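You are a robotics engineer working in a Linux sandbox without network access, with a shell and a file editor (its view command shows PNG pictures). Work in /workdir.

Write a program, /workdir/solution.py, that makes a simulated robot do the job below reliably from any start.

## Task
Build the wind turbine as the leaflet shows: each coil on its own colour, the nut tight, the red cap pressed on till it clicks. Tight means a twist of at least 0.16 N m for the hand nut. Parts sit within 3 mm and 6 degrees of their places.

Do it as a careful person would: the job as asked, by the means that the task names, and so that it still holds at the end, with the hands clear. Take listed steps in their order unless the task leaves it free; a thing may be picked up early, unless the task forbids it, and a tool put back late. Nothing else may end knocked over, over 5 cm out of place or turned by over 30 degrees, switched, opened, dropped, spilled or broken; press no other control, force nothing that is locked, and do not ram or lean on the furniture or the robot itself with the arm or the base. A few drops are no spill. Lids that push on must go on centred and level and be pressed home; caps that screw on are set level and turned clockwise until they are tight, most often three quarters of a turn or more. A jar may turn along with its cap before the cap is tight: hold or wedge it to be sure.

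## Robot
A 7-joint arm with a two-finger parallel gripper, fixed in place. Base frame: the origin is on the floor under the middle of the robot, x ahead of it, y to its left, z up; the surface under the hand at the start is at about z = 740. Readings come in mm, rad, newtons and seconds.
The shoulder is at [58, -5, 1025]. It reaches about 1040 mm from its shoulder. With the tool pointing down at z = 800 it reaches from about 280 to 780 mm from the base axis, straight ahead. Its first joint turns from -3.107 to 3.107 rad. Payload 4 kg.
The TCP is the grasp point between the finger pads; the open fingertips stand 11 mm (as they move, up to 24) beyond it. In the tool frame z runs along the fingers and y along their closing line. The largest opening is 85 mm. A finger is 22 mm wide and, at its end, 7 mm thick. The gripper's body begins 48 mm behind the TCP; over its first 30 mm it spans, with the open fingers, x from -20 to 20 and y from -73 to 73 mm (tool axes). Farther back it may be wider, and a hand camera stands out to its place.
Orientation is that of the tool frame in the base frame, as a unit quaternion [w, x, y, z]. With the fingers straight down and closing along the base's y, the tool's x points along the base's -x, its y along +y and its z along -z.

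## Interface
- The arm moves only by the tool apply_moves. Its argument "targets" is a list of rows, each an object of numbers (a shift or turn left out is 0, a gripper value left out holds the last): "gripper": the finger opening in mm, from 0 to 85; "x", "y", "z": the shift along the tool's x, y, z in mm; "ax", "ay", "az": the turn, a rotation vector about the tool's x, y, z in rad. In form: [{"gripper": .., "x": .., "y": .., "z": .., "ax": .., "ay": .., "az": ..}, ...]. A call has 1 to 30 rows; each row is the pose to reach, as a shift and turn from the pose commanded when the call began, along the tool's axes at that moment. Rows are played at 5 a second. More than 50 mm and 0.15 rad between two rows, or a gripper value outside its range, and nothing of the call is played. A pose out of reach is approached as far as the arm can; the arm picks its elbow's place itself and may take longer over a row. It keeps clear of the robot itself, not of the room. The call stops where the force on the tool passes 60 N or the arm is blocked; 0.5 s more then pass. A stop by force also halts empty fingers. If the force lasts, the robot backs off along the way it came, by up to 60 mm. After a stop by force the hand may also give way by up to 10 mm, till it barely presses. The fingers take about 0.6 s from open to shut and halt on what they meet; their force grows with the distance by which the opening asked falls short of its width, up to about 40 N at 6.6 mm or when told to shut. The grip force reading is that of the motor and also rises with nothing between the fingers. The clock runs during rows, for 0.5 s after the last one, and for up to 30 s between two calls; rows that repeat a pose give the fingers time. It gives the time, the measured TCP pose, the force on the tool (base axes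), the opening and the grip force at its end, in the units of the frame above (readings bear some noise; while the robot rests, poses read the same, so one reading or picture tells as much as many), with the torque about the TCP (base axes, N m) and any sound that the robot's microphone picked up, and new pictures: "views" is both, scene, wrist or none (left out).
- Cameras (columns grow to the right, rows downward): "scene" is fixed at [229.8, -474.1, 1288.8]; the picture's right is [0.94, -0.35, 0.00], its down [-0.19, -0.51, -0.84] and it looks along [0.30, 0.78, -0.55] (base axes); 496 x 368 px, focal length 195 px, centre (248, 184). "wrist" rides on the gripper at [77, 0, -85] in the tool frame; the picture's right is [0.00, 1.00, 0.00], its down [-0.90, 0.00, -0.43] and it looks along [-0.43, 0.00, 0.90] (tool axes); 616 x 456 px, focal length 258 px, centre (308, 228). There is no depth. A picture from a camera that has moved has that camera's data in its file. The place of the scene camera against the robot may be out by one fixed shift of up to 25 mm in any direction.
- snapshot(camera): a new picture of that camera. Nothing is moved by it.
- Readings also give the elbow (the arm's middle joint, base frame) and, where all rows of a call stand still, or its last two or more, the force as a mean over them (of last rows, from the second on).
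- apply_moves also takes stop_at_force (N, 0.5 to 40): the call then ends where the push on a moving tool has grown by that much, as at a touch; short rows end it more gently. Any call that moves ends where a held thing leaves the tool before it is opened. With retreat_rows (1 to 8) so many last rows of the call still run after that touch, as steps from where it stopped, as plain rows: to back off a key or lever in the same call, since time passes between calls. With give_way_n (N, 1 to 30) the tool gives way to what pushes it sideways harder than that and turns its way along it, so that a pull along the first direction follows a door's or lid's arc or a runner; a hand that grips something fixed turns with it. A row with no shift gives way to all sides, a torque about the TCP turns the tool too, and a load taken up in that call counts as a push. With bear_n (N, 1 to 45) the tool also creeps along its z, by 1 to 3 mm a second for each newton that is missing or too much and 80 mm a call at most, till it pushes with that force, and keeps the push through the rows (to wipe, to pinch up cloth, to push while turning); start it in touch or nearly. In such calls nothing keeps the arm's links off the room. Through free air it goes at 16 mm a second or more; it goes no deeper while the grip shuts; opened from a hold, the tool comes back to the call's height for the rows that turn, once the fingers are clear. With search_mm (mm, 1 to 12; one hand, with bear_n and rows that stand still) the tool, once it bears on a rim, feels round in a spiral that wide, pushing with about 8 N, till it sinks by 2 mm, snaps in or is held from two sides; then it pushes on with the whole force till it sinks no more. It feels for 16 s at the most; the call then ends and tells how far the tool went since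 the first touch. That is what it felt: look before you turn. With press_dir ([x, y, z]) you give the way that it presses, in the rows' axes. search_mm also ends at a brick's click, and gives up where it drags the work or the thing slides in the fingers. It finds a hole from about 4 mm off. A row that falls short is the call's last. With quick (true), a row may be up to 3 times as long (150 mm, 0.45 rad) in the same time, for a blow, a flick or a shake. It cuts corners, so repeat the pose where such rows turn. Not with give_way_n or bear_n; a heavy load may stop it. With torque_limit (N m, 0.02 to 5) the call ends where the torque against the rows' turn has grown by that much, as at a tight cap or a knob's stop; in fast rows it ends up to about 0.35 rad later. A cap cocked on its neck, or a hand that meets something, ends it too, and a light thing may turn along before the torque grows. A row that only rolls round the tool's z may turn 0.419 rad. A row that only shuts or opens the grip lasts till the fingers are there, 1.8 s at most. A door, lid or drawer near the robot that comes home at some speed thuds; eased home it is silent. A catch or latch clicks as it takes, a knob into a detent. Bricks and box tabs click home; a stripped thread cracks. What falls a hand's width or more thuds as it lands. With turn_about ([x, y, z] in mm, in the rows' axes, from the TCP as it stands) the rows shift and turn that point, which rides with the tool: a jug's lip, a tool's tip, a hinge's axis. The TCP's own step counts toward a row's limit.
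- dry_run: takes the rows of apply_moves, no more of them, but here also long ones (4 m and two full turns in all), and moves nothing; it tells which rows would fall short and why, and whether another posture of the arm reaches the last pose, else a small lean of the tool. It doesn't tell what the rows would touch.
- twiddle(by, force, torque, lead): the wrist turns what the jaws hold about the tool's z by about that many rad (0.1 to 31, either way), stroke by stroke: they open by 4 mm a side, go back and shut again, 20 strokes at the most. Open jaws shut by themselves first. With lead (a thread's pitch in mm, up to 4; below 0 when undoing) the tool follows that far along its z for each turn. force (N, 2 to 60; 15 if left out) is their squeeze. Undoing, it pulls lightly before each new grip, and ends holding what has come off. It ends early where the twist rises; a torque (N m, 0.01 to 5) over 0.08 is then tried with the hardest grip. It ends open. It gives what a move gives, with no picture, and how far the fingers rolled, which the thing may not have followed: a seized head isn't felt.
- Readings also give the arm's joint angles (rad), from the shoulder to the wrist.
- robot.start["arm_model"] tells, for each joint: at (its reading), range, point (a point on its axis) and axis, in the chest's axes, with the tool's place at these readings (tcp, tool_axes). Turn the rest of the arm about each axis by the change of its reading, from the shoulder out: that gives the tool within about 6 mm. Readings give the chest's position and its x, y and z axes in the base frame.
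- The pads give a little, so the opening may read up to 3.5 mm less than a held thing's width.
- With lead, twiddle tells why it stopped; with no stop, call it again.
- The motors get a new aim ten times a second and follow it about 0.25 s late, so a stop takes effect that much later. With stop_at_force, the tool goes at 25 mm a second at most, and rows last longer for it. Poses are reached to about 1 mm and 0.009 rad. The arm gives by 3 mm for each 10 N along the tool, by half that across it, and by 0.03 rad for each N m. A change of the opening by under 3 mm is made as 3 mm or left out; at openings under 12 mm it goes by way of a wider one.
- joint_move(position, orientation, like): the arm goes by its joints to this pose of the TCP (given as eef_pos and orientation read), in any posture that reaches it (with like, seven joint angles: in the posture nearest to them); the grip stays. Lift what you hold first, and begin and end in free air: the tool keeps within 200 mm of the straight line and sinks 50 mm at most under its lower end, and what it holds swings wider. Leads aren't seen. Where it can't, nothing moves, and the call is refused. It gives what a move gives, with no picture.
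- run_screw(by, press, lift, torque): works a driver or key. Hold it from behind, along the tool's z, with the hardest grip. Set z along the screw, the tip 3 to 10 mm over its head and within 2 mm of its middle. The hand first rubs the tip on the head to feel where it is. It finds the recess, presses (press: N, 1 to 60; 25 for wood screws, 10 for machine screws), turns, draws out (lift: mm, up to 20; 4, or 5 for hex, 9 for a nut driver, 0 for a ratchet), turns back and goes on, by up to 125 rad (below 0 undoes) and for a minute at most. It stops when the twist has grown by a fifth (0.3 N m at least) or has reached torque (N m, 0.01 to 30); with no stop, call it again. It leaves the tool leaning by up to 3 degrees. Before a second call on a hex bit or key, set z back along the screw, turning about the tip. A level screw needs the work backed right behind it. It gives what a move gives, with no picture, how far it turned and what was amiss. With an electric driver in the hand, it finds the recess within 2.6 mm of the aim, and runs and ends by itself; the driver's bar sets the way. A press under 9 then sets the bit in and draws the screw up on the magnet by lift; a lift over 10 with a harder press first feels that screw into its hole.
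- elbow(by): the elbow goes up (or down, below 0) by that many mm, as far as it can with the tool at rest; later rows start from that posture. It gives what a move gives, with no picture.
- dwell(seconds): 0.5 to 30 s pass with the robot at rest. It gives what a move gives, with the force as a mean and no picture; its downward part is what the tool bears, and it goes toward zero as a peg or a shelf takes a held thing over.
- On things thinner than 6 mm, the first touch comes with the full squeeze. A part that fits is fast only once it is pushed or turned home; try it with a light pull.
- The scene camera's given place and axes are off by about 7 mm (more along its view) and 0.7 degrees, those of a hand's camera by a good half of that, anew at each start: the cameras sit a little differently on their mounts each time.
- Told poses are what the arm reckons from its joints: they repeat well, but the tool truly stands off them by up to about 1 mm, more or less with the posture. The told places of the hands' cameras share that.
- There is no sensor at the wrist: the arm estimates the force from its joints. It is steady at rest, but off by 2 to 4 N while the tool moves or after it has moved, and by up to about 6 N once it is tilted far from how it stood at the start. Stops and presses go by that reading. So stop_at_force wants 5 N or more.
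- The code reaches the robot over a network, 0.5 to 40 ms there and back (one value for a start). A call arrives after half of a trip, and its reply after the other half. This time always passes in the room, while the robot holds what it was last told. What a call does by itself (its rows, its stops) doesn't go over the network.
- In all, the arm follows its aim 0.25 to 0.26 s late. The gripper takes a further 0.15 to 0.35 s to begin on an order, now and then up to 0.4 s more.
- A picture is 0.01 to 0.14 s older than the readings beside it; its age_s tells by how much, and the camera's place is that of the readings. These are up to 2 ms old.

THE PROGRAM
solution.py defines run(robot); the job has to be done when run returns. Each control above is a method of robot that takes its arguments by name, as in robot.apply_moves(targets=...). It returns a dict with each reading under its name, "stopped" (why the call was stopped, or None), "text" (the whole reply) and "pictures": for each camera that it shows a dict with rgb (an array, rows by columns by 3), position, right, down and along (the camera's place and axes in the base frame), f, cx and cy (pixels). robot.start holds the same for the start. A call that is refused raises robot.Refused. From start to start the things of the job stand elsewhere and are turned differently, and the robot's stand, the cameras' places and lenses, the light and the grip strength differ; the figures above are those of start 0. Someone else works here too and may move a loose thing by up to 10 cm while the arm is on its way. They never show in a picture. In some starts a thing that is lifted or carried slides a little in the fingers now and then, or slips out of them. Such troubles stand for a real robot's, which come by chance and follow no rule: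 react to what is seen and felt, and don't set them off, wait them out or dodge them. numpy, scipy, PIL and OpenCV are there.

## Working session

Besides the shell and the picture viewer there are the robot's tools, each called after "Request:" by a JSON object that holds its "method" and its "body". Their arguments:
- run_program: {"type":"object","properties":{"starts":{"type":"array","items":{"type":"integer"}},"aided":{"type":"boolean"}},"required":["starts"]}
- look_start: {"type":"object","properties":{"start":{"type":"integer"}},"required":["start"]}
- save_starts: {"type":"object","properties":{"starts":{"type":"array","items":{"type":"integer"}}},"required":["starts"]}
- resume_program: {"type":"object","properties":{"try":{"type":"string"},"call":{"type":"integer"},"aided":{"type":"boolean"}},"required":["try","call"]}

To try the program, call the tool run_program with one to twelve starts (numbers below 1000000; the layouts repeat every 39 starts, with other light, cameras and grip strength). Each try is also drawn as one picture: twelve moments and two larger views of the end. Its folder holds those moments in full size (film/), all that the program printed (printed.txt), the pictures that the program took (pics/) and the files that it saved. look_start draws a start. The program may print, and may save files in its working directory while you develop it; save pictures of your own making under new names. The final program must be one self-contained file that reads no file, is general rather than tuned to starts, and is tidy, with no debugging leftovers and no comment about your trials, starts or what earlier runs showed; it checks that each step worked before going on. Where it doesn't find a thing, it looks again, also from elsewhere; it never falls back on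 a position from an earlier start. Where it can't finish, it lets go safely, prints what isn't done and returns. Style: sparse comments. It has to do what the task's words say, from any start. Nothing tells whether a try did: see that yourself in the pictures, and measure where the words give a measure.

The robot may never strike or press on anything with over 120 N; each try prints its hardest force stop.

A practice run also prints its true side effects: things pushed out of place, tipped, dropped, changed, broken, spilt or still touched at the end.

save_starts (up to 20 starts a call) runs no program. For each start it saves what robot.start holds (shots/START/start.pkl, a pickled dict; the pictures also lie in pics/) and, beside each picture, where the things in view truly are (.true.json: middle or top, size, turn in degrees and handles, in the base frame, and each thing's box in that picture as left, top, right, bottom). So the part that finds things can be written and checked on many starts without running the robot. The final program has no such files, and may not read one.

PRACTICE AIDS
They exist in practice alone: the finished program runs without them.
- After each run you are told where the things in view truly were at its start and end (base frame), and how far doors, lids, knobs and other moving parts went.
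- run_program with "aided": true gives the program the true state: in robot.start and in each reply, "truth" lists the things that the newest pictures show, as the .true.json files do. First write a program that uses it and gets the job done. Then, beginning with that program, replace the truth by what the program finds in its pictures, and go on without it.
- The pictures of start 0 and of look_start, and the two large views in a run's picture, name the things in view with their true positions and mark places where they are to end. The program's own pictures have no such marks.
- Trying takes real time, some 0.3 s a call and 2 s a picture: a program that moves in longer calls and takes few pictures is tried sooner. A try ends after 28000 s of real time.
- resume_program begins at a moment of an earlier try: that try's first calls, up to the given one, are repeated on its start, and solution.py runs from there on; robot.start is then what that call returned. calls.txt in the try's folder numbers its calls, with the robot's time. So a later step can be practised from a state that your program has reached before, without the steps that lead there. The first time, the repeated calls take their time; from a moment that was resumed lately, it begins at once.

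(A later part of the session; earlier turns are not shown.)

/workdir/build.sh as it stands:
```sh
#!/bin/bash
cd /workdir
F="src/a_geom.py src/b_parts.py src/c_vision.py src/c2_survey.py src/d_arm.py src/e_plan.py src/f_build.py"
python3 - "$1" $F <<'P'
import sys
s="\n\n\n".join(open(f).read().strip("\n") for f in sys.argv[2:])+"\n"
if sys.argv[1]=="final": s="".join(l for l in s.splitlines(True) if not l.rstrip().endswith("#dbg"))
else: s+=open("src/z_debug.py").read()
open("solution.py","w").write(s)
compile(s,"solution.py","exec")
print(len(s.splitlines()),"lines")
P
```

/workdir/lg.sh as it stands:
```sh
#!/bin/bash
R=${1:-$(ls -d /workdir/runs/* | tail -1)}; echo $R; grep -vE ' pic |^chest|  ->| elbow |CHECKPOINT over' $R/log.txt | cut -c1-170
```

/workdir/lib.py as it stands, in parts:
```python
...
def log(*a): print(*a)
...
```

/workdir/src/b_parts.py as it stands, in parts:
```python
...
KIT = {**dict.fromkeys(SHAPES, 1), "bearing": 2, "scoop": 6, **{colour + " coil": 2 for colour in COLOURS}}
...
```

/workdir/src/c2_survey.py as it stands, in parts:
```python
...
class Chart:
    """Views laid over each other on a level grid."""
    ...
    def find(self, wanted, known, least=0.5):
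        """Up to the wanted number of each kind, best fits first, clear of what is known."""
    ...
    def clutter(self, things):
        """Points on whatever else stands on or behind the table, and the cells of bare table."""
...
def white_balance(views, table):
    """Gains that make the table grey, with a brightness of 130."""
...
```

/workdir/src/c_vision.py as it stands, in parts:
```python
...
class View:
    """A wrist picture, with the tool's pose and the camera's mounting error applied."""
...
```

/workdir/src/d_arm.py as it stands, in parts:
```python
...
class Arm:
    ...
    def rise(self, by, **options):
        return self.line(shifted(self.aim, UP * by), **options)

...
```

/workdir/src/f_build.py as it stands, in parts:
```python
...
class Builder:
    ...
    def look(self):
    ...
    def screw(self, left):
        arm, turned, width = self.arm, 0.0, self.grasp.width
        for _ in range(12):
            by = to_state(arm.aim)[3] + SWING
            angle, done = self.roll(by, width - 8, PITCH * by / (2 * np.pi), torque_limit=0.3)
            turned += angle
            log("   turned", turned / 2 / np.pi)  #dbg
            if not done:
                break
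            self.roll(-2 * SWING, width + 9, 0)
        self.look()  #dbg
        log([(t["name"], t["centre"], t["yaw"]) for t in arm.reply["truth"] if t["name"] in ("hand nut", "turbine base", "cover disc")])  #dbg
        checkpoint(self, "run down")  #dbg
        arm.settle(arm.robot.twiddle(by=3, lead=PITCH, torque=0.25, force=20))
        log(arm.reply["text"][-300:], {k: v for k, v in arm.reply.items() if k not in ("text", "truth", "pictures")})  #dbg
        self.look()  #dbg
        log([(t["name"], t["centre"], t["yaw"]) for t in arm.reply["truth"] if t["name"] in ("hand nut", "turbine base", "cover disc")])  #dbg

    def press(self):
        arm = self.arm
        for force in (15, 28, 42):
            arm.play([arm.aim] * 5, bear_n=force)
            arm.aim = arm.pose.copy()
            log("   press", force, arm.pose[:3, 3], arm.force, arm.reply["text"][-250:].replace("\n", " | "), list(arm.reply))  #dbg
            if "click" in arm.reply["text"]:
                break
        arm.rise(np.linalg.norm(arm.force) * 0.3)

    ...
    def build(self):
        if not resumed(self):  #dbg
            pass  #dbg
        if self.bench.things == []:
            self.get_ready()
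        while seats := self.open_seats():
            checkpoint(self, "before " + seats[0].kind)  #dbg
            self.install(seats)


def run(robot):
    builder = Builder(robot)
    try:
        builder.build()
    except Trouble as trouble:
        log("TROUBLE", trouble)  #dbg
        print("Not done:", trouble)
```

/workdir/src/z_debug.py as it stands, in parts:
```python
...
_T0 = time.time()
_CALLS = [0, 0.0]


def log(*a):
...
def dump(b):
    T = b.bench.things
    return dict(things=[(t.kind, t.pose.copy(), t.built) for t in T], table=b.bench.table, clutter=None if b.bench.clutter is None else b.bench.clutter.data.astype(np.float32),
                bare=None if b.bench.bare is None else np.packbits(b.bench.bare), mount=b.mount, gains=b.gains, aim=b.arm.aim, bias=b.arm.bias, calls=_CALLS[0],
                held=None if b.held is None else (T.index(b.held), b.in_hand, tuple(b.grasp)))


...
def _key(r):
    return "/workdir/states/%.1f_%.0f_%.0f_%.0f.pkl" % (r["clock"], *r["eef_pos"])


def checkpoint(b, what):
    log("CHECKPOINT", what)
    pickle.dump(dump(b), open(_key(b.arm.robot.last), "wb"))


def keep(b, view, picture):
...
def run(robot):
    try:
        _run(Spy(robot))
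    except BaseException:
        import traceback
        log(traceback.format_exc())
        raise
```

```bash
cd /workdir; cat runs/015_start3/log.txt | cut -c1-330; tail -22 runs/015_start3/replies.txt | cut -c1-900 | tail -12
```

```text
[345 0s 0r] resumed from /workdir/states/709.6_589_149_1024.pkl 709.6 [588.8, 149.2, 1023.8]
[345 0s 0r] CHECKPOINT before nut
[345 0s 0r] travel 1 rows to [ 551.4    15.75 1023.2  -135.48   -0.  ]
[347 711s 4r]    pic [-1.17, -0.46, 0.23, 0.01, -0.01, -0.02] q [ 0.6  0.6  0.7  1.1 -0.4  1.5 -2.1] F [-0.7 -0.5 -1.8]
[347 711s 4r]    hold [-0.78, 0.16, 0.05, 0.0, 0.29, -0.0] 0.5 34 31.1
[347 711s 4r]    track cover disc [-0.29, -0.21, -0.15, 0.0, 0.0, 0.02] 1.0 73
[347 711s 4r] CHECKPOINT over the seat of nut
[349 715s 32r] SHORT stopped in row 13: the force on the tool changed by as much as was asked; the commanded pose now lies on the row's line, as far along as the tool got [1.0, 0.0, 0.0], [0.0, 1.0, 0.0], [0.0, 0.0, 1.0]] | stopped in row 13: the force on the tool changed by as much as was asked; the commanded pose now lies on t
[349 715s 32r]    down 8.2679974389589 [ 1.  -0.9  1.9] [-0.03, 0.01, -0.02] [0.23, -0.16, 8.27, 0.01, -0.06, -0.03]
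[350 716s 49r]    roll 0.34 True 0.33 [590.62 149.33 994.22] [ 3.3 -0.1  1. ] [0.34, -0.04, 0.11] 31.1 [ 0.7  0.7  0.9  1.2 -0.6  1.5 -2.3]
[350 716s 49r]    turned 0.05318084993719017
[351 722s 61r]    roll -5.41 True -5.42 [590.22 149.43 994.02] [-0.8 -2.1 -0.1] [0.36, -0.13, -0.04] 40.0 [-0.2  0.9 -1.2  1.1  0.8  1.6  2.2]
[352 728s 152r]    roll 5.41 True 5.41 [590.42 149.13 992.62] [ 3.6 -0.6  1.4] [0.08, -0.03, -0.02] 31.1 [ 0.8  0.8  1.1  1.2 -0.7  1.5 -2.2]
[352 728s 152r]    turned 0.9145217404914766
[353 734s 166r]    roll -5.41 True -5.42 [589.42 149.23 993.12] [-0.8 -0.8  0.8] [0.04, -0.08, 0.19] 39.5 [-0.2  0.9 -1.2  1.2  0.8  1.6  2.2]
[354 740s 264r]    roll 5.41 True 5.42 [590.32 149.03 991.22] [-0.4 -4.4 -0.3] [0.24, 0.08, -0.02] 30.5 [ 0.8  0.8  1.1  1.2 -0.7  1.5 -2.2]
[354 740s 264r]    turned 1.7774032678940699
[355 746s 278r]    roll -5.41 True -5.42 [590.32 148.63 992.62] [-0.4 -0.1  1. ] [0.14, -0.24, -0.08] 40.0 [-0.2  0.9 -1.2  1.1  0.8  1.6  2.2]
[356 755s 405r]    roll 5.41 True 5.42 [590.32 149.03 990.72] [ 1.8 -3.3  0.4] [0.3, 0.09, 0.05] 31.1 [ 0.8  0.9  1.3  1.2 -0.9  1.6 -2.1]
[356 755s 405r]    turned 2.6393150782230337
[357 760s 421r]    roll -5.41 True -5.41 [590.42 149.53 990.52] [ 0.2 -1.7  1.5] [0.36, 0.03, -0.1] 40.0 [-0.2  0.8 -1.1  1.2  0.7  1.5  2.2]
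[358 766s 543r]    roll 5.41 True 5.42 [590.02 148.83 989.02] [ 1.  -3.8 -0.5] [0.14, 0.18, 0.11] 30.8 [ 0.8  0.8  1.1  1.2 -0.7  1.5 -2.2]
[358 766s 543r]    turned 3.501514163359115
[359 772s 559r]    roll -5.41 True -5.42 [590.12 148.93 989.52] [-0.1  1.  -0.9] [-0.11, -0.14, -0.01] 40.9 [-0.2  0.9 -1.2  1.2  0.8  1.5  2.2]
[360 778s 675r]    roll 5.41 True 5.41 [590.52 149.13 987.82] [ 2.7 -2.4  1. ] [0.2, -0.12, -0.07] 30.5 [ 0.8  0.8  1.2  1.2 -0.8  1.6 -2.2]
[360 778s 675r]    turned 4.362569601540639
[361 784s 698r]    roll -5.41 True -5.41 [590.02 149.03 988.42] [ 1.2 -0.4 -2.4] [0.13, 0.25, 0.01] 40.0 [-0.2  0.9 -1.3  1.2  0.9  1.6  2.1]
[362 790s 802r]    roll 5.41 True 5.42 [590.52 149.13 986.92] [ 3.  -1.1 -0.3] [0.15, -0.01, 0.2] 31.1 [ 0.8  0.8  1.2  1.2 -0.8  1.6 -2.2]
[362 790s 802r]    turned 5.225037178797532
[363 796s 824r]    roll -5.41 True -5.42 [589.72 149.43 987.82] [-0.8  0.6  1.2] [-0.06, -0.21, -0.01] 40.0 [-0.2  0.9 -1.2  1.2  0.8  1.5  2.2]
[364 802s 935r] SHORT stopped in row 16: the torque grew by the amount asked; the commanded pose is now the measured one on: [0.1, -0.1, 1025.0] | chest axes: [[1.0, 0.0, -0.0001], [0.0, 1.0, -0.0001], [0.0001, 0.0001, 1.0]] | stopped in row 16: the torque grew by the amount asked; the commanded pose is now the measured one
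[364 802s 935r]    roll 5.41 False 4.9 [590.82 150.23 985.82] [2.5 0.3 0.3] [0.18, -0.05, -0.35] 31.1 [ 0.7  0.7  0.8  1.2 -0.5  1.4 -1.8]
[364 802s 935r]    turned 6.005548449798117
[365 803s 950r]    pic [0.1, -0.1, -0.03, -0.0, -0.04, 0.11] q [ 0.7  0.7  0.8  1.2 -0.5  1.4 -1.8] F [2.3 0.8 0.4]
[365 803s 950r] [('turbine base', [597.0, 150.0, 864.0], -90.0), ('cover disc', [590.0, 150.0, 924.0], 30.0), ('hand nut', [590.0, 150.0, 968.0], 71.0)]
[365 803s 950r] CHECKPOINT run down
[366 815s 1060r] SHORT the twist at the wrist rose to the torque asked for 340.0] | chest position: [0.1, -0.2, 1025.0] | chest axes: [[1.0, 0.0, 0.0], [0.0, 1.0, 0.0], [0.0, 0.0, 1.0]] | fingers rolled: 0.017 | strokes: 2 | stopped: the twist at the wrist rose to the torque asked for
[366 815s 1060r] _force: 0.1
joint angles: [0.691, 0.71, 0.843, 1.206, -0.517, 1.433, -1.887]
elbow: [278.9, 172.0, 1340.0]
chest position: [0.1, -0.2, 1025.0]
chest axes: [[1.0, 0.0, 0.0], [0.0, 1.0, 0.0], [0.0, 0.0, 1.0]]
fingers rolled: 0.017
strokes: 2
stopped: the twist at the wrist rose to the torque asked for {'stopped': 'the twist at the wrist rose to the torque asked for', 'clock': 814.7, 'eef_pos': [590.2, 150.2, 985.6], 'orientation': [0.001, -0.55, 0.835, 0.0], 'ft_force': [0.1, -2.6, 0.6], 'mean force': [-0.21, -2.1, 0.36], 'wrist_torque': [0.36, -0.04, -0.22], 'grip_
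[367 815s 1062r]    pic [0.35, 0.06, 0.08, -0.0, -0.1, -0.03] q [ 0.7  0.7  0.8  1.2 -0.5  1.4 -1.9] F [ 0.  -2.6  0.7]
[367 815s 1062r] [('turbine base', [597.0, 150.0, 864.0], -90.0), ('cover disc', [590.0, 150.0, 924.0], 30.0), ('hand nut', [590.0, 150.0, 968.0], 67.0)]
[370 819s 1068r]    pic [-0.25, -0.5, 0.18, 0.03, -0.06, 0.01] q [ 0.7  0.7  0.8  1.  -0.5  1.6 -1.9] F [0.7 0.3 0.1]
[370 819s 1068r]    placed nut [0.05, -0.02, 0.35, 0.0, 0.0, 0.0] 0.72 57
[370 819s 1068r] CHECKPOINT before cap
[370 819s 1068r] choose cap 4.7 1 options
[370 819s 1068r] elbow [ 0.66  0.67  0.85  1.02 -0.49  1.62 -1.94] [274.9, 156.0, 1351.0]
[371 821s 1070r]   -> [ 0.52  0.62  0.53  1.02 -0.3   1.57 -2.06] [276.0, 117.9, 1366.1] [-0.17 -0.61  0.45]
[371 821s 1070r] travel 16 rows to [649.2  -24.1  849.21  24.1   -0.  ]
[373 826s 1075r]    pic [-0.13, -0.15, 0.05, 0.09, -0.02, 0.09] q [-0.4  1.   0.1  0.9 -0.1  1.2  0.5] F [-0.7  0.9  0.5]
[373 826s 1075r]    sight cap [-0.7, -0.64, 0.0, 0.0, 0.0, 0.0] 0.97 40
[375 828s 1078r]    pic [-0.13, -0.08, -0.2, 0.11, -0.04, 0.07] q [-0.4  1.   0.1  1.  -0.1  1.1  0.5] F [ 0.1 -1.1  0. ]
[375 828s 1078r]    sight cap [0.11, 0.03, 0.0, 0.0, 0.0, 0.0] 0.92 83
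[377 832s 1083r]    grip 21.6 39.8 [ 0.2 -1.5  1.2]
[378 833s 1085r]    pic [-0.25, -0.04, -0.4, 0.1, -0.03, 0.07] q [-0.4  1.1  0.1  1.  -0.1  1.1  0.5] F [ 0.1 -1.6  1.1]
[378 833s 1085r]    taken [-0.15, 0.1, -0.0, -0.0, 0.0, -0.0] 0.4 19
[379 834s 1088r] travel 16 rows to [ 551.06   15.74 1023.66  -95.44   -0.  ]
[381 839s 1097r]    pic [0.48, 0.35, -0.47, 0.09, 0.08, -0.09] q [ 0.5  0.6  0.4  1.1 -0.2  1.5 -1.5] F [ 1.  -1.2  0.1]
[381 839s 1097r]    hold [-0.01, 0.22, 0.39, 0.02, -0.12, -0.0] 0.68 19 21.6
[381 839s 1098r]    track cover disc [-0.08, 0.09, 0.06, 0.0, 0.0, 0.0] 1.0 70
[381 839s 1098r] CHECKPOINT over the seat of cap
[383 842s 1116r]    down 2.2796469217593085 [-1.4 -0.5  5. ] [0.06, -0.15, 0.06] [0.38, -0.11, 2.28, 0.17, -0.0, -0.08]
[384 843s 1136r]    press 15 [ 590.19  149.47 1003.5 ] [-3.9 -1.4 14.6] .365, 1.155, -0.215, 1.401, -1.515] | elbow: [283.0, 104.1, 1366.0] | joints allow a turn about the tool's z of: [1.92, -5.236] | chest position: [-0.2, -0.3, 1025.0] | chest axes: [[1.0, 0.0, 0.0004], [0.0, 1.0, 0.0001], [-0.0004, -0.0001, 1.0]] | heard: sn
[385 845s 1159r]    press 28 [ 590.19  149.47 1003.5 ] [-8.2 -3.2 27.8] 463, 0.614, 0.367, 1.162, -0.215, 1.393, -1.517] | elbow: [281.9, 104.0, 1367.0] | joints allow a turn about the tool's z of: [1.92, -5.236] | chest position: [-0.8, 0.0, 1024.8] | chest axes: [[1.0, 0.0, 0.0008], [0.0, 1.0, 0.0002], [-0.0008, -0.0002, 1.0]]
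[386 846s 1186r]    press 42 [ 590.19  149.47 1000.  ] [-9.6 -5.1 41.8] 61, 0.618, 0.365, 1.168, -0.216, 1.384, -1.515] | elbow: [282.9, 103.9, 1366.0] | joints allow a turn about the tool's z of: [1.92, -5.236] | chest position: [-1.1, -0.1, 1024.8] | chest axes: [[1.0, 0.0, 0.0011], [0.0, 1.0, 0.0003], [-0.0011, -0.0003, 1.0]]
[390 852s 1224r]    pic [0.97, 0.57, -21.33, -0.1, 0.12, -0.09] q [ 0.4  0.6  0.4  1.  -0.2  1.6 -1.5] F [ 0.3 -2.  -1.9]
[390 852s 1225r]    placed cap [-0.18, -0.59, -0.08, 0.0, 0.0, -0.0] 0.68 41
379 apply_moves {'targets': 5} clock: 834.2 | eef_pos: [651.7, -265.8, 849.4] | orientation: [-0.002, 1.0, 0.001, 0.001] | ft_force: [2.1, -0.8, -1.3] | wrist_torque: [0.21, 0.35, -0.21] | grip_width: 21.6 | grip_force: 40.2 | joint angles: [-0.405, 0.981, 0.054, 0.911, -0.051, 1.25, 0.454] | elbow: [379.9, -143.1, 1257.8] | joints allow a turn about the tool's z of: [3.84, -2.967] | chest position: [0.1, -0.2, 1025.0] | chest axes: [[1.0, 0.0, 0.0], [0.0, 1.0, 0.0], [0.0, 0.0, 1.0]]
380 apply_moves {'targets': 16} clock: 838.2 | eef_pos: [590.4, 149.2, 1023.7] | orientation: [0.0, 0.767, -0.642, 0.0] | ft_force: [1.9, -1.5, 0.4] | wrist_torque: [0.2, 0.22, -0.04] | grip_width: 21.6 | grip_force: 40.4 | joint angles: [0.459, 0.613, 0.37, 1.1, -0.211, 1.464, -1.522] | elbow: [280.9, 103.1, 1368.2] | joints allow a turn about the tool's z of: [1.745, -5.061] | chest position: [0.1, -0.2, 1025.0] | chest axes: [[1.0, 0.0, 0.0], [0.0, 1.0, 0.0], [0.0, 0.0, 1.0]]
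381 apply_moves {'targets': 1, 'views': 'wrist'} clock: 839.0 | eef_pos: [590.6, 149.5, 1023.2] | orientation: [-0.001, 0.767, -0.641, -0.001] | ft_force: [1.0, -1.2, 0.1] | mean force: [1.06, -1.11, 0.14] | wrist_torque: [0.19, 0.14, -0.09] | grip_width: 21.6 | grip_force: 40.1 | joint angles: [0.457, 0.614, 0.368, 1.098, -0.213, 1.466, -1.52] | elbow: [281.9, 102.0, 1366.9] | joints allow a turn about the tool's z of: [1.745, -5.061] | chest position: [0.1, -0.2, 1025.0] | chest axes: [[1.0, 0.0, 0.0], [0.0, 1.0, 0.0], [0.0, 0.0, 1.0]]
382 apply_moves {'targets': 1} clock: 839.8 | eef_pos: [590.6, 150.6, 1016.8] | orientation: [0.0, 0.767, -0.641, -0.001] | ft_force: [2.9, -0.2, -0.4] | wrist_torque: [0.19, 0.26, -0.01] | grip_width: 21.6 | grip_force: 40.0 | joint angles: [0.459, 0.618, 0.368, 1.112, -0.213, 1.449, -1.522] | elbow: [283.0, 104.1, 1366.0] | joints allow a turn about the tool's z of: [1.745, -5.061] | chest position: [0.1, -0.2, 1025.0] | chest axes: [[1.0, 0.0, 0.0], [0.0, 1.0, 0.0], [0.0, 0.0, 1.0]]
383 apply_moves {'targets': 7, 'stop_at_force': 8} clock: 841.8 | eef_pos: [590.2, 149.4, 1004.9] | orientation: [-0.002, 0.767, -0.641, -0.001] | ft_force: [-1.4, -0.5, 5.0] | wrist_torque: [0.06, -0.15, 0.06] | grip_width: 21.6 | grip_force: 40.3 | joint angles: [0.459, 0.62, 0.365, 1.148, -0.215, 1.407, -1.515] | elbow: [283.0, 104.1, 1366.0] | joints allow a turn about the tool's z of: [1.745, -5.236] | chest position: [-0.0, -0.2, 1025.0] | chest axes: [[1.0, 0.0, 0.0001], [0.0, 1.0, 0.0], [-0.0001, 0.0, 1.0]]
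384 apply_moves {'targets': 5, 'bear_n': 15} clock: 843.3 | eef_pos: [589.7, 149.4, 1003.4] | orientation: [-0.003, 0.767, -0.641, 0.0] | ft_force: [-3.9, -1.4, 14.6] | mean force: [-3.26, -1.11, 12.61] | wrist_torque: [0.12, 0.0, 0.09] | grip_width: 21.6 | grip_force: 40.4 | joint angles: [0.461, 0.618, 0.365, 1.155, -0.215, 1.401, -1.515] | elbow: [283.0, 104.1, 1366.0] | joints allow a turn about the tool's z of: [1.92, -5.236] | chest position: [-0.2, -0.3, 1025.0] | chest axes: [[1.0, 0.0, 0.0004], [0.0, 1.0, 0.0001], [-0.0004, -0.0001, 1.0]] | heard: snap
385 apply_moves {'targets': 5, 'bear_n': 28} clock: 844.8 | eef_pos: [589.7, 149.4, 1003.4] | orientation: [-0.004, 0.767, -0.642, 0.001] | ft_force: [-8.2, -3.2, 27.8] | mean force: [-7.5, -3.09, 25.15] | wrist_torque: [0.07, 0.08, 0.08] | grip_width: 21.6 | grip_force: 40.3 | joint angles: [0.463, 0.614, 0.367, 1.162, -0.215, 1.393, -1.517] | elbow: [281.9, 104.0, 1367.0] | joints allow a turn about the tool's z of: [1.92, -5.236] | chest position: [-0.8, 0.0, 1024.8] | chest axes: [[1.0, 0.0, 0.0008], [0.0, 1.0, 0.0002], [-0.0008, -0.0002, 1.0]]
386 apply_moves {'targets': 5, 'bear_n': 42} clock: 846.4 | eef_pos: [589.7, 149.4, 999.9] | orientation: [-0.005, 0.767, -0.642, 0.001] | ft_force: [-9.6, -5.1, 41.8] | mean force: [-9.33, -4.61, 37.36] | wrist_torque: [0.07, 0.78, 0.04] | grip_width: 21.6 | grip_force: 38.9 | joint angles: [0.461, 0.618, 0.365, 1.168, -0.216, 1.384, -1.515] | elbow: [282.9, 103.9, 1366.0] | joints allow a turn about the tool's z of: [1.92, -5.236] | chest position: [-1.1, -0.1, 1024.8] | chest axes: [[1.0, 0.0, 0.0011], [0.0, 1.0, 0.0003], [-0.0011, -0.0003, 1.0]]
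387 apply_moves {'targets': 1} clock: 847.1 | eef_pos: [589.8, 149.4, 999.9] | orientation: [-0.003, 0.767, -0.642, 0.0] | ft_force: [-5.4, -4.2, 22.5] | wrist_torque: [0.15, 0.49, 0.07] | grip_width: 21.6 | grip_force: 39.1 | joint angles: [0.461, 0.62, 0.365, 1.164, -0.215, 1.389, -1.517] | elbow: [282.9, 103.9, 1366.0] | joints allow a turn about the tool's z of: [1.92, -5.236] | chest position: [-0.7, 0.0, 1024.8] | chest axes: [[1.0, 0.0, 0.0006], [0.0, 1.0, 0.0002], [-0.0006, -0.0002, 1.0]]
388 apply_moves {'targets': 3} clock: 849.3 | eef_pos: [589.7, 149.4, 999.9] | orientation: [-0.002, 0.766, -0.643, 0.001] | ft_force: [0.2, -1.3, 2.8] | mean force: [0.09, -1.4, 2.93] | wrist_torque: [0.28, 0.11, 0.16] | grip_width: 30.5 | grip_force: 0.0 | joint angles: [0.463, 0.618, 0.365, 1.168, -0.215, 1.388, -1.518] | elbow: [282.1, 103.9, 1367.0] | joints allow a turn about the tool's z of: [1.745, -5.236] | chest position: [0.3, -0.1, 1024.8] | chest axes: [[1.0, 0.0, 0.0], [0.0, 1.0, 0.0], [0.0, 0.0, 1.0]]
389 apply_moves {'targets': 5} clock: 850.8 | eef_pos: [590.4, 149.6, 1056.4] | orientation: [-0.003, 0.766, -0.643, 0.002] | ft_force: [0.1, -1.9, -1.8] | wrist_torque: [0.15, -0.03, 0.04] | grip_width: 30.5 | grip_force: 0.1 | joint angles: [0.45, 0.6, 0.37, 1.014, -0.208, 1.553, -1.534] | elbow: [278.1, 99.0, 1371.0] | joints allow a turn about the tool's z of: [1.745, -5.061] | chest position: [0.3, -0.1, 1024.8] | chest axes: [[1.0, 0.0, 0.0], [0.0, 1.0, 0.0], [0.0, 0.0, 1.0]]
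390 apply_moves {'targets': 1, 'views': 'wrist'} clock: 851.5 | eef_pos: [590.3, 149.8, 1055.9] | orientation: [-0.003, 0.766, -0.643, 0.001] | ft_force: [0.3, -2.0, -1.9] | mean force: [0.17, -1.98, -1.87] | wrist_torque: [0.16, -0.02, 0.02] | grip_width: 30.5 | grip_force: 0.0 | joint angles: [0.45, 0.6, 0.37, 1.014, -0.208, 1.553, -1.534] | elbow: [278.1, 99.0, 1371.0] | joints allow a turn about the tool's z of: [1.745, -5.061] | chest position: [0.3, -0.1, 1024.8] | chest axes: [[1.0, 0.0, 0.0], [0.0, 1.0, 0.0], [0.0, 0.0, 1.0]]
```

```bash
cd /workdir
python3 - <<'E'
import re
s=open('src/f_build.py').read()
s="".join(l for l in s.splitlines(True) if 'arm.reply["truth"]' not in l)
s=s.replace('if "click" in arm.reply["text"]:','if arm.reply.get("heard"):')
s=s.replace('''            checkpoint(self, "before " + seats[0].kind)  #dbg
''','''            checkpoint(self, "before " + seats[0].kind)  #dbg
            if seats[0].kind == STOP_AT: return  #dbg
''')
s=s.replace('''        log("TROUBLE", trouble)  #dbg
''','''        log("TROUBLE", trouble)  #dbg
        builder.look(); builder.arm.rise(60); builder.look()  #dbg
''')
open('src/f_build.py','w').write(s)
z=open('src/z_debug.py').read()
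z=z.replace('_CALLS = [0, 0.0]\n','_CALLS = [0, 0.0]\nSTOP_AT = "pegged disc"\n')
z=z.replace('''        log(traceback.format_exc())
        raise''','''        log(traceback.format_exc())
        raise
    finally:
        import resource
        log("rss MB", resource.getrusage(resource.RUSAGE_SELF).ru_maxrss // 1024, "cpu", round(time.process_time()))''')
z=z.replace('''    pickle.dump(dump(b), open(_key(b.arm.robot.last), "wb"))''','''    pickle.dump(dump(b), open(_key(b.arm.robot.last), "wb"))
    if not os.path.exists("first.pkl"):
        pickle.dump(dump(b), open("first.pkl", "wb"))''')
open('src/z_debug.py','w').write(z)
E
./build.sh
cat > t0.py <<'E'
from lib import *
import resource
print(resource.getrusage(resource.RUSAGE_SELF).ru_maxrss//1024)
out,truth=pickle.load(open(f'runs/008_start1/survey.pkl','rb')); t0=time.time()
vs=[View(c,o,np.zeros(6),np.ones(3)) for c,o in out+out[:6]]; g=white_balance(vs,740)
print(resource.getrusage(resource.RUSAGE_SELF).ru_maxrss//1024)
ch=Chart(vs[:8],740); th=ch.find(KIT,[]); ch.clutter(th)
print(resource.getrusage(resource.RUSAGE_SELF).ru_maxrss//1024,time.time()-t0, time.process_time())
E
python3 t0.py; du -sh runs states; df -h /workdir | tail -1
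```

```text
1394 lines
99
256
344 22.475685358047485 25.305366729
307M	runs
6.6M	states
/dev/vda        252G  1.7G   80G   3% /
```

Request:
{"method": "run_program", "body": {"starts": [0,5,7,9,10,11], "aided": true}}

```text
start 0: the program ran to its end; ended at 519 s after 211 calls; force stops 0; side effects: none; picture: runs/016_start0/film.png
truly, at the start (base frame, mm): turbine base middle [647.0, 150.0, 864.0], turned -90.0 degrees; red coil middle [494.0, 191.0, 748.0], turned 74.0 degrees; yellow coil middle [488.0, 40.0, 748.0], turned 64.0 degrees; blue coil middle [521.0, 354.0, 748.0], turned -26.0 degrees; red coil middle [417.0, 327.0, 748.0], turned -100.0 degrees; yellow coil middle [508.0, 114.0, 748.0], turned -76.0 degrees; blue coil middle [549.0, 424.0, 748.0], turned 11.0 degrees; ball bearing middle [429.0, 102.0, 746.0], turned -163.0 degrees; magnet disc middle [685.0, 368.0, 753.0], turned -92.0 degrees; wind scoop middle [413.0, 28.0, 775.0], turned -102.0 degrees; wind scoop middle [483.0, -151.0, 775.0], turned -83.0 degrees; wind scoop middle [396.0, -229.0, 775.0], turned 82.0 degrees; wind scoop middle [411.0, -59.0, 775.0], turned -10.0 degrees; wind scoop middle [605.0, -281.0, 775.0], turned 173.0 degrees; wind scoop middle [506.0, -246.0, 775.0], turned 24.0 degrees; pegged disc middle [668.0, -76.0, 751.0], turned -43.0 degrees
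truly, at the end (base frame, mm): turbine base middle [647.0, 150.0, 864.0], turned -90.0 degrees; magnet disc middle [640.0, 150.0, 793.0], turned -150.0 degrees; wind scoop middle [413.0, 28.0, 775.0], turned -102.0 degrees; wind scoop middle [592.0, 164.0, 823.0], turned 150.0 degrees; wind scoop middle [396.0, -229.0, 775.0], turned 82.0 degrees; wind scoop middle [411.0, -59.0, 775.0], turned -10.0 degrees; wind scoop middle [652.0, 101.0, 823.0], turned -90.0 degrees; wind scoop middle [677.0, 184.0, 823.0], turned 30.0 degrees; pegged disc middle [668.0, -76.0, 751.0], turned -43.0 degrees; cover disc middle [658.0, 625.0, 751.0], turned 162.0 degrees; ball bearing middle [449.0, 257.0, 746.0], turned -20.0 degrees; brass collar middle [399.0, 238.0, 746.0], turned 173.0 degrees; hand nut middle [509.0, -35.0, 747.0], turned -122.0 degrees; rain cap middle [708.0, -311.0, 750.0], turned -107.0 degrees; leaflet middle [912.0, 171.0, 873.0], turned -88.0 degrees

start 5: the program ran to its end; ended at 308 s after 125 calls; force stops 0; side effects: none; picture: runs/016_start5/film.png
truly, at the start (base frame, mm): turbine base middle [672.0, 172.0, 864.0], turned -85.0 degrees; red coil middle [509.0, 471.0, 748.0], turned -141.0 degrees; yellow coil middle [513.0, 203.0, 748.0], turned -139.0 degrees; blue coil middle [437.0, 187.0, 748.0], turned 85.0 degrees; red coil middle [520.0, 321.0, 748.0], turned 124.0 degrees; yellow coil middle [423.0, 103.0, 748.0], turned -122.0 degrees; blue coil middle [532.0, 392.0, 748.0], turned 173.0 degrees; ball bearing middle [429.0, 293.0, 746.0], turned -8.0 degrees; magnet disc middle [693.0, 412.0, 753.0], turned 177.0 degrees; wind scoop middle [449.0, 19.0, 775.0], turned -82.0 degrees; wind scoop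 middle [429.0, -105.0, 775.0], turned 159.0 degrees; wind scoop middle [591.0, -131.0, 775.0], turned -124.0 degrees; wind scoop middle [522.0, -32.0, 775.0], turned -121.0 degrees; wind scoop middle [600.0, -253.0, 775.0], turned -48.0 degrees; wind scoop middle [853.0, -214.0, 775.0], turned 141.0 degrees; pegged disc middle [729.0, -48.0, 751.0], turned 176.0 degrees
truly, at the end (base frame, mm): turbine base middle [672.0, 172.0, 864.0], turned -85.0 degrees; red coil middle [633.0, 217.0, 766.0], turned -65.0 degrees; yellow coil middle [610.0, 165.0, 766.0], turned -163.0 degrees; blue coil middle [642.0, 121.0, 766.0], turned -19.0 degrees; red coil middle [520.0, 324.0, 748.0], turned 125.0 degrees; ball bearing middle [429.0, 293.0, 746.0], turned -8.0 degrees; magnet disc middle [693.0, 412.0, 753.0], turned 177.0 degrees; wind scoop middle [449.0, 19.0, 775.0], turned -82.0 degrees; wind scoop middle [429.0, -105.0, 775.0], turned 159.0 degrees; wind scoop middle [591.0, -131.0, 775.0], turned -124.0 degrees; wind scoop middle [522.0, -32.0, 775.0], turned -121.0 degrees; wind scoop middle [600.0, -253.0, 775.0], turned -48.0 degrees; wind scoop middle [853.0, -214.0, 775.0], turned 141.0 degrees; pegged disc middle [729.0, -48.0, 751.0], turned 176.0 degrees; cover disc middle [624.0, 638.0, 751.0], turned -18.0 degrees; ball bearing middle [390.0, 34.0, 746.0], turned 176.0 degrees
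Not done: the red coil did not come up

start 7: the program ran to its end; ended at 342 s after 150 calls; force stops 0; side effects: none; picture: runs/016_start7/film.png
truly, at the start (base frame, mm): turbine base middle [597.0, 100.0, 864.0], turned -90.0 degrees; red coil middle [420.0, 88.0, 748.0], turned 49.0 degrees; yellow coil middle [422.0, -126.0, 748.0], turned 9.0 degrees; blue coil middle [419.0, 410.0, 748.0], turned -140.0 degrees; red coil middle [402.0, 208.0, 748.0], turned -27.0 degrees; yellow coil middle [352.0, 79.0, 748.0], turned 10.0 degrees; blue coil middle [389.0, 273.0, 748.0], turned 170.0 degrees; ball bearing middle [365.0, 337.0, 746.0], turned -2.0 degrees; magnet disc middle [619.0, 318.0, 753.0], turned -68.0 degrees; wind scoop middle [380.0, -62.0, 775.0], turned 5.0 degrees; wind scoop middle [387.0, -218.0, 775.0], turned 30.0 degrees; wind scoop middle [762.0, -329.0, 775.0], turned -74.0 degrees; wind scoop middle [461.0, -49.0, 775.0], turned -86.0 degrees; wind scoop middle [408.0, -337.0, 775.0], turned 146.0 degrees; wind scoop middle [584.0, -369.0, 775.0], turned 71.0 degrees; pegged disc middle [610.0, -110.0, 751.0], turned -50.0 degrees
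truly, at the end (base frame, mm): turbine base middle [597.0, 100.0, 864.0], turned -90.0 degrees; red coil middle [618.0, 51.0, 766.0], turned 49.0 degrees; yellow coil middle [646.0, 100.0, 766.0], turned 138.0 degrees; blue coil middle [618.0, 148.0, 766.0], turned -130.0 degrees; red coil middle [562.0, 148.0, 766.0], turned 23.0 degrees; yellow coil middle [534.0, 100.0, 766.0], turned 110.0 degrees; blue coil middle [562.0, 52.0, 766.0], turned 41.0 degrees; ball bearing middle [365.0, 337.0, 746.0], turned -2.0 degrees; magnet disc middle [619.0, 317.0, 753.0], turned -69.0 degrees; wind scoop middle [380.0, -62.0, 775.0], turned 5.0 degrees; wind scoop middle [387.0, -218.0, 775.0], turned 30.0 degrees; wind scoop middle [762.0, -329.0, 775.0], turned -74.0 degrees; wind scoop middle [461.0, -49.0, 775.0], turned -86.0 degrees; wind scoop middle [408.0, -337.0, 775.0], turned 146.0 degrees; wind scoop middle [584.0, -369.0, 775.0], turned 71.0 degrees; pegged disc middle [610.0, -110.0, 751.0], turned -50.0 degrees
Not done: the fingers met something beside the magnet disc

start 9: the program ran to its end; ended at 412 s after 176 calls; force stops 0; side effects: wind scoop2 is still touched; picture: runs/016_start9/film.png
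truly, at the start (base frame, mm): turbine base middle [647.0, 0.0, 864.0], turned -90.0 degrees; red coil middle [429.0, 165.0, 748.0], turned 80.0 degrees; yellow coil middle [497.0, -81.0, 748.0], turned 176.0 degrees; blue coil middle [430.0, -11.0, 748.0], turned -81.0 degrees; red coil middle [467.0, 95.0, 748.0], turned -22.0 degrees; yellow coil middle [454.0, -304.0, 748.0], turned 9.0 degrees; blue coil middle [497.0, 172.0, 748.0], turned -57.0 degrees; ball bearing middle [471.0, 297.0, 746.0], turned -100.0 degrees; magnet disc middle [659.0, 235.0, 753.0], turned -72.0 degrees; wind scoop middle [413.0, -114.0, 775.0], turned -81.0 degrees; wind scoop middle [623.0, -439.0, 775.0], turned -147.0 degrees; wind scoop middle [456.0, -401.0, 775.0], turned -98.0 degrees; wind scoop middle [424.0, -212.0, 775.0], turned 58.0 degrees; wind scoop middle [494.0, -232.0, 775.0], turned -94.0 degrees; wind scoop middle [550.0, -398.0, 775.0], turned 88.0 degrees; pegged disc middle [660.0, -225.0, 751.0], turned -30.0 degrees
truly, at the end (base frame, mm): turbine base middle [647.0, 0.0, 864.0], turned -90.0 degrees; ball bearing middle [471.0, 297.0, 746.0], turned -100.0 degrees; magnet disc middle [640.0, 0.0, 793.0], turned -121.0 degrees; wind scoop middle [413.0, -114.0, 775.0], turned -81.0 degrees; wind scoop middle [623.0, -439.0, 775.0], turned -147.0 degrees; wind scoop middle [650.0, -50.0, 879.0], turned -89.0 degrees; wind scoop middle [424.0, -212.0, 775.0], turned 58.0 degrees; wind scoop middle [544.0, -229.0, 775.0], turned -94.0 degrees; wind scoop middle [550.0, -398.0, 775.0], turned 88.0 degrees; pegged disc middle [660.0, -225.0, 751.0], turned -30.0 degrees; cover disc middle [674.0, 422.0, 751.0], turned -87.0 degrees; brass collar middle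 [509.0, -145.0, 746.0], turned -151.0 degrees; hand nut middle [901.0, -291.0, 747.0], turned 50.0 degrees; rain cap middle [696.0, -460.0, 750.0], turned -31.0 degrees; leaflet middle [899.0, 49.0, 873.0], turned -89.0 degrees
Not done: the scoop did not go down

start 10: the program ran to its end; ended at 491 s after 210 calls; force stops 0; side effects: none; picture: runs/016_start10/film.png
truly, at the start (base frame, mm): turbine base middle [547.0, 150.0, 864.0], turned -90.0 degrees; red coil middle [398.0, 531.0, 748.0], turned -107.0 degrees; yellow coil middle [382.0, 299.0, 748.0], turned -82.0 degrees; blue coil middle [354.0, 371.0, 748.0], turned -81.0 degrees; red coil middle [317.0, 230.0, 748.0], turned -61.0 degrees; yellow coil middle [366.0, 123.0, 748.0], turned -77.0 degrees; blue coil middle [296.0, 310.0, 748.0], turned -135.0 degrees; ball bearing middle [415.0, -7.0, 746.0], turned -10.0 degrees; magnet disc middle [569.0, 371.0, 753.0], turned -60.0 degrees; wind scoop middle [327.0, 11.0, 775.0], turned 143.0 degrees; wind scoop middle [318.0, -170.0, 775.0], turned -176.0 degrees; wind scoop middle [408.0, -309.0, 775.0], turned 98.0 degrees; wind scoop middle [329.0, -98.0, 775.0], turned 47.0 degrees; wind scoop middle [408.0, -77.0, 775.0], turned -92.0 degrees; wind scoop middle [415.0, -191.0, 775.0], turned -94.0 degrees; pegged disc middle [568.0, -95.0, 751.0], turned -33.0 degrees
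truly, at the end (base frame, mm): turbine base middle [547.0, 150.0, 864.0], turned -90.0 degrees; ball bearing middle [415.0, -7.0, 746.0], turned -10.0 degrees; magnet disc middle [539.0, 150.0, 793.0], turned -90.0 degrees; wind scoop middle [327.0, 11.0, 775.0], turned 143.0 degrees; wind scoop middle [318.0, -170.0, 775.0], turned -176.0 degrees; wind scoop middle [551.0, 101.0, 823.0], turned -90.0 degrees; wind scoop middle [329.0, -98.0, 775.0], turned 47.0 degrees; wind scoop middle [576.0, 184.0, 823.0], turned 30.0 degrees; wind scoop middle [492.0, 165.0, 823.0], turned 150.0 degrees; pegged disc middle [568.0, -95.0, 751.0], turned -33.0 degrees; cover disc middle [543.0, 663.0, 751.0], turned 99.0 degrees; brass collar middle [401.0, 62.0, 746.0], turned -58.0 degrees; hand nut middle [593.0, -326.0, 747.0], turned -99.0 degrees; rain cap middle [488.0, -277.0, 750.0], turned -177.0 degrees; leaflet middle [820.0, 234.0, 873.0], turned -84.0 degrees

start 11: the program ran to its end; ended at 472 s after 211 calls; force stops 0; side effects: none; picture: runs/016_start11/film.png
truly, at the start (base frame, mm): turbine base middle [547.0, 100.0, 864.0], turned -90.0 degrees; red coil middle [310.0, 386.0, 748.0], turned -179.0 degrees; yellow coil middle [331.0, 215.0, 748.0], turned -47.0 degrees; blue coil middle [449.0, 280.0, 748.0], turned 52.0 degrees; red coil middle [359.0, 135.0, 748.0], turned -5.0 degrees; yellow coil middle [396.0, 47.0, 748.0], turned 28.0 degrees; blue coil middle [348.0, 294.0, 748.0], turned -9.0 degrees; ball bearing middle [389.0, 366.0, 746.0], turned -140.0 degrees; magnet disc middle [581.0, 301.0, 753.0], turned -89.0 degrees; wind scoop middle [317.0, 55.0, 775.0], turned 7.0 degrees; wind scoop middle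 [322.0, -311.0, 775.0], turned -75.0 degrees; wind scoop middle [322.0, -197.0, 775.0], turned 173.0 degrees; wind scoop middle [353.0, -77.0, 775.0], turned 81.0 degrees; wind scoop middle [500.0, -327.0, 775.0], turned -128.0 degrees; wind scoop middle [411.0, -280.0, 775.0], turned -160.0 degrees; pegged disc middle [502.0, -140.0, 751.0], turned 87.0 degrees
truly, at the end (base frame, mm): turbine base middle [547.0, 100.0, 864.0], turned -90.0 degrees; magnet disc middle [540.0, 100.0, 793.0], turned 60.0 degrees; wind scoop middle [317.0, 55.0, 775.0], turned 7.0 degrees; wind scoop middle [577.0, 133.0, 823.0], turned 30.0 degrees; wind scoop middle [322.0, -197.0, 775.0], turned 173.0 degrees; wind scoop middle [353.0, -77.0, 775.0], turned 81.0 degrees; wind scoop middle [551.0, 50.0, 823.0], turned -90.0 degrees; wind scoop middle [491.0, 115.0, 823.0], turned 150.0 degrees; pegged disc middle [502.0, -140.0, 751.0], turned 87.0 degrees; cover disc middle [560.0, 572.0, 751.0], turned -133.0 degrees; ball bearing middle [679.0, 37.0, 746.0], turned -32.0 degrees; hand nut middle [578.0, -340.0, 747.0], turned -16.0 degrees; rain cap middle [626.0, -64.0, 750.0], turned 91.0 degrees; leaflet middle [843.0, 82.0, 873.0], turned -82.0 degrees
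```

```bash
cd /workdir; for s in 5 7 9; do ./lg.sh runs/016_start$s | tail -22; done
```

```text
[99 264s 528r] CHECKPOINT before red coil
[99 264s 530r] choose red coil 10.3 10 options
[99 264s 530r] travel 21 rows to [650.99  46.37 847.31 -46.37  -0.  ]
[101 272s 542r]    sight red coil [0.96, 0.27, 0.0, 0.0, 0.0, 0.0] 0.98 55
[103 274s 545r]    sight red coil [0.06, 0.15, 0.0, 0.0, 0.0, 0.0] 0.9 110
[105 279s 551r]    grip 35.7 40.2 [0.8 0.4 0.5]
[106 279s 553r]    taken [-1.0, -0.13, -0.16, 0.0, 0.0, 0.0] 0.54 38
[107 281s 556r] travel 15 rows to [613.57  20.82 807.11  54.37   0.  ]
[109 286s 567r]    hold [-0.26, -0.02, -0.27, 0.14, 0.14, -0.0] 0.62 38 35.7
[109 286s 567r]    track base [-0.19, 0.38, -0.2, 0.0, 0.0, 0.04] 1.0 53
[111 288s 572r]    down -0.6402506491075428 [-0.1 -0.4  1.6] [0.03, 0.1, 0.24] [0.22, 0.16, -0.64, -0.07, 0.07, 0.16]
[114 292s 577r]    placed red coil [0.58, 0.21, -0.42, 0.0, 0.0, 0.0] 0.9 55
[114 292s 577r] CHECKPOINT before red coil
[114 292s 578r] choose red coil 10.3 5 options
[114 292s 579r] travel 14 rows to [561.36  34.96 847.31 -34.96  -0.  ]
[116 297s 586r]    sight red coil [0.95, -0.02, 0.0, 0.0, 0.0, 0.0] 1.0 55
[118 299s 589r]    sight red coil [0.02, 0.05, 0.0, 0.0, 0.0, 0.0] 0.95 110
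[120 304s 595r]    grip 36.0 39.5 [ 0.5 -0.4  0.1]
[121 304s 597r]    taken [-0.82, -0.06, -0.12, 0.0, 0.0, -0.0] 0.75 39
[122 306s 599r] SHORT stopped in row 5: the held thing left the tool; the commanded pose is now the measured one , -4.363] | chest position: [-0.1, 0.0, 1024.7] | chest a
[122 306s 599r] TROUBLE the red coil did not come up
[125 308s 603r] rss MB 334 cpu 85
[123 292s 579r]    down -0.1987474645745806 [0.2 0.  3.6] [-0.24, -0.14, 0.12] [0.34, -0.25, -0.2, 0.15, -0.05, -0.13]
[126 295s 586r]    placed red coil [-0.25, -0.12, -0.54, 0.0, 0.0, 0.0] 0.86 55
[126 295s 586r] CHECKPOINT before bearing
[126 295s 586r] choose bearing 11.3 2 options
[126 295s 587r] travel 18 rows to [477.07  36.47 849.35  53.53  35.  ]
[128 301s 594r]    sight bearing [-0.17, 0.12, 0.0, 0.0, 0.0, 0.0] 0.96 56
[130 303s 597r]    sight bearing [-0.04, -0.18, 0.0, 0.0, 0.0, 0.0] 0.98 112
[132 308s 601r]    grip 29.9 20.4 [-0.4  0.   4.5]
[133 308s 603r]    taken [0.12, -0.05, 0.21, 0.0, -0.0, 0.0] 1.0 56
[134 310s 606r] travel 12 rows to [ 538.31   11.46 1024.74   98.69   35.  ]
[136 314s 614r]    hold [0.05, -0.02, 0.11, -0.17, -0.03, 0.12] 0.89 56 29.9
[136 314s 614r]    track base [0.16, 0.03, 0.1, 0.0, 0.0, -0.01] 1.0 63
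[139 327s 647r]    down -0.13241185029676217 [-0.9  0.1  2.9] [0.16, -0.07, 0.43] [-0.44, 0.15, -0.13, -0.06, -0.26, 0.0]
[142 331s 653r]    placed bearing [-0.47, 0.36, -0.26, 0.0, 0.0, 0.0] 0.95 43
[142 331s 653r] CHECKPOINT before magnet disc
[142 331s 653r] choose magnet disc 6.5 2 options
[142 331s 654r] travel 6 rows to [640.42  30.2  860.59 111.52  35.  ]
[144 334s 658r]    sight magnet disc [0.37, -0.32, 0.0, -0.0, 0.0, 0.04] 0.94 214
[146 336s 661r]    sight magnet disc [-0.08, 0.14, 0.0, 0.0, -0.0, -0.04] 0.93 437
[147 339s 664r] SHORT stopped in row 8: the force on the tool changed by as much as was asked; the commanded pose now lies on the row's line, as far along as the tool got
[147 339s 664r] TROUBLE the fingers met something beside the magnet disc
[150 342s 669r] rss MB 334 cpu 85
[146 348s 671r]    sight magnet disc [0.32, -0.07, 0.0, -0.0, 0.0, 0.01] 0.83 440
[148 352s 676r]    grip 25.9 19.4 [1.5 1.4 3.2]
[149 353s 679r]    taken [-1.06, 0.23, 2.69, 0.38, -0.0, 0.54] 0.73 178
[150 355s 683r] travel 14 rows to [ 580.02    0.93 1037.71   89.72   35.  ]
[152 361s 694r]    hold [0.04, 0.06, 0.33, 0.12, 0.09, 0.2] 0.84 178 25.9
[152 361s 694r]    track base [0.13, 0.09, -0.05, 0.0, 0.0, -0.05] 1.0 47
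[155 374s 720r]    down 0.24193186718707693 [ 2.4  0.3 -0.7] [0.16, 0.2, -0.03] [0.13, -0.28, 0.24, -0.13, 0.0, -0.16]
[158 378s 741r]    placed magnet disc [0.17, -0.44, 0.11, 0.0, 0.0, -0.71] 0.86 201
[158 378s 741r] CHECKPOINT before scoop
[158 378s 743r] choose scoop 5.0 103 options
[158 378s 746r] travel 37 rows to [578.98 -44.92 881.92 -64.89  -0.  ]
[161 392s 762r]    sight scoop [-0.25, 1.06, 0.0, 0.0, 0.0, -0.15] 0.8 113
[163 394s 766r]    sight scoop [-0.05, -0.01, 0.0, 0.0, 0.0, 0.01] 0.79 214
[165 398s 770r]    grip 5.9 19.2 [ 2.1 -0.1 -0.4]
[166 398s 772r]    taken [0.14, -0.08, 0.0, 0.0, -0.0, 0.42] 0.73 55
[168 401s 778r] travel 15 rows to [607.85  -5.06 872.02 -96.58  -0.  ]
[170 406s 788r]    hold [0.92, -0.26, 0.58, -0.45, -0.57, -0.99] 0.86 56 5.9
[170 406s 788r]    track magnet disc [0.09, -0.58, 0.01, 0.0, 0.0, -0.7] 0.81 98
[172 409s 797r]    down 2.6381526221285867 [1.9 0.7 6.6] [0.2, 0.34, 0.35] [0.52, -0.5, 2.64, 0.36, 0.04, 0.17]
[173 410s 803r]    hold [0.81, -0.1, 0.5, -0.7, -0.37, -0.73] 0.77 55 5.9
[173 410s 803r] TROUBLE the scoop did not go down
[176 412s 816r] rss MB 334 cpu 98
```

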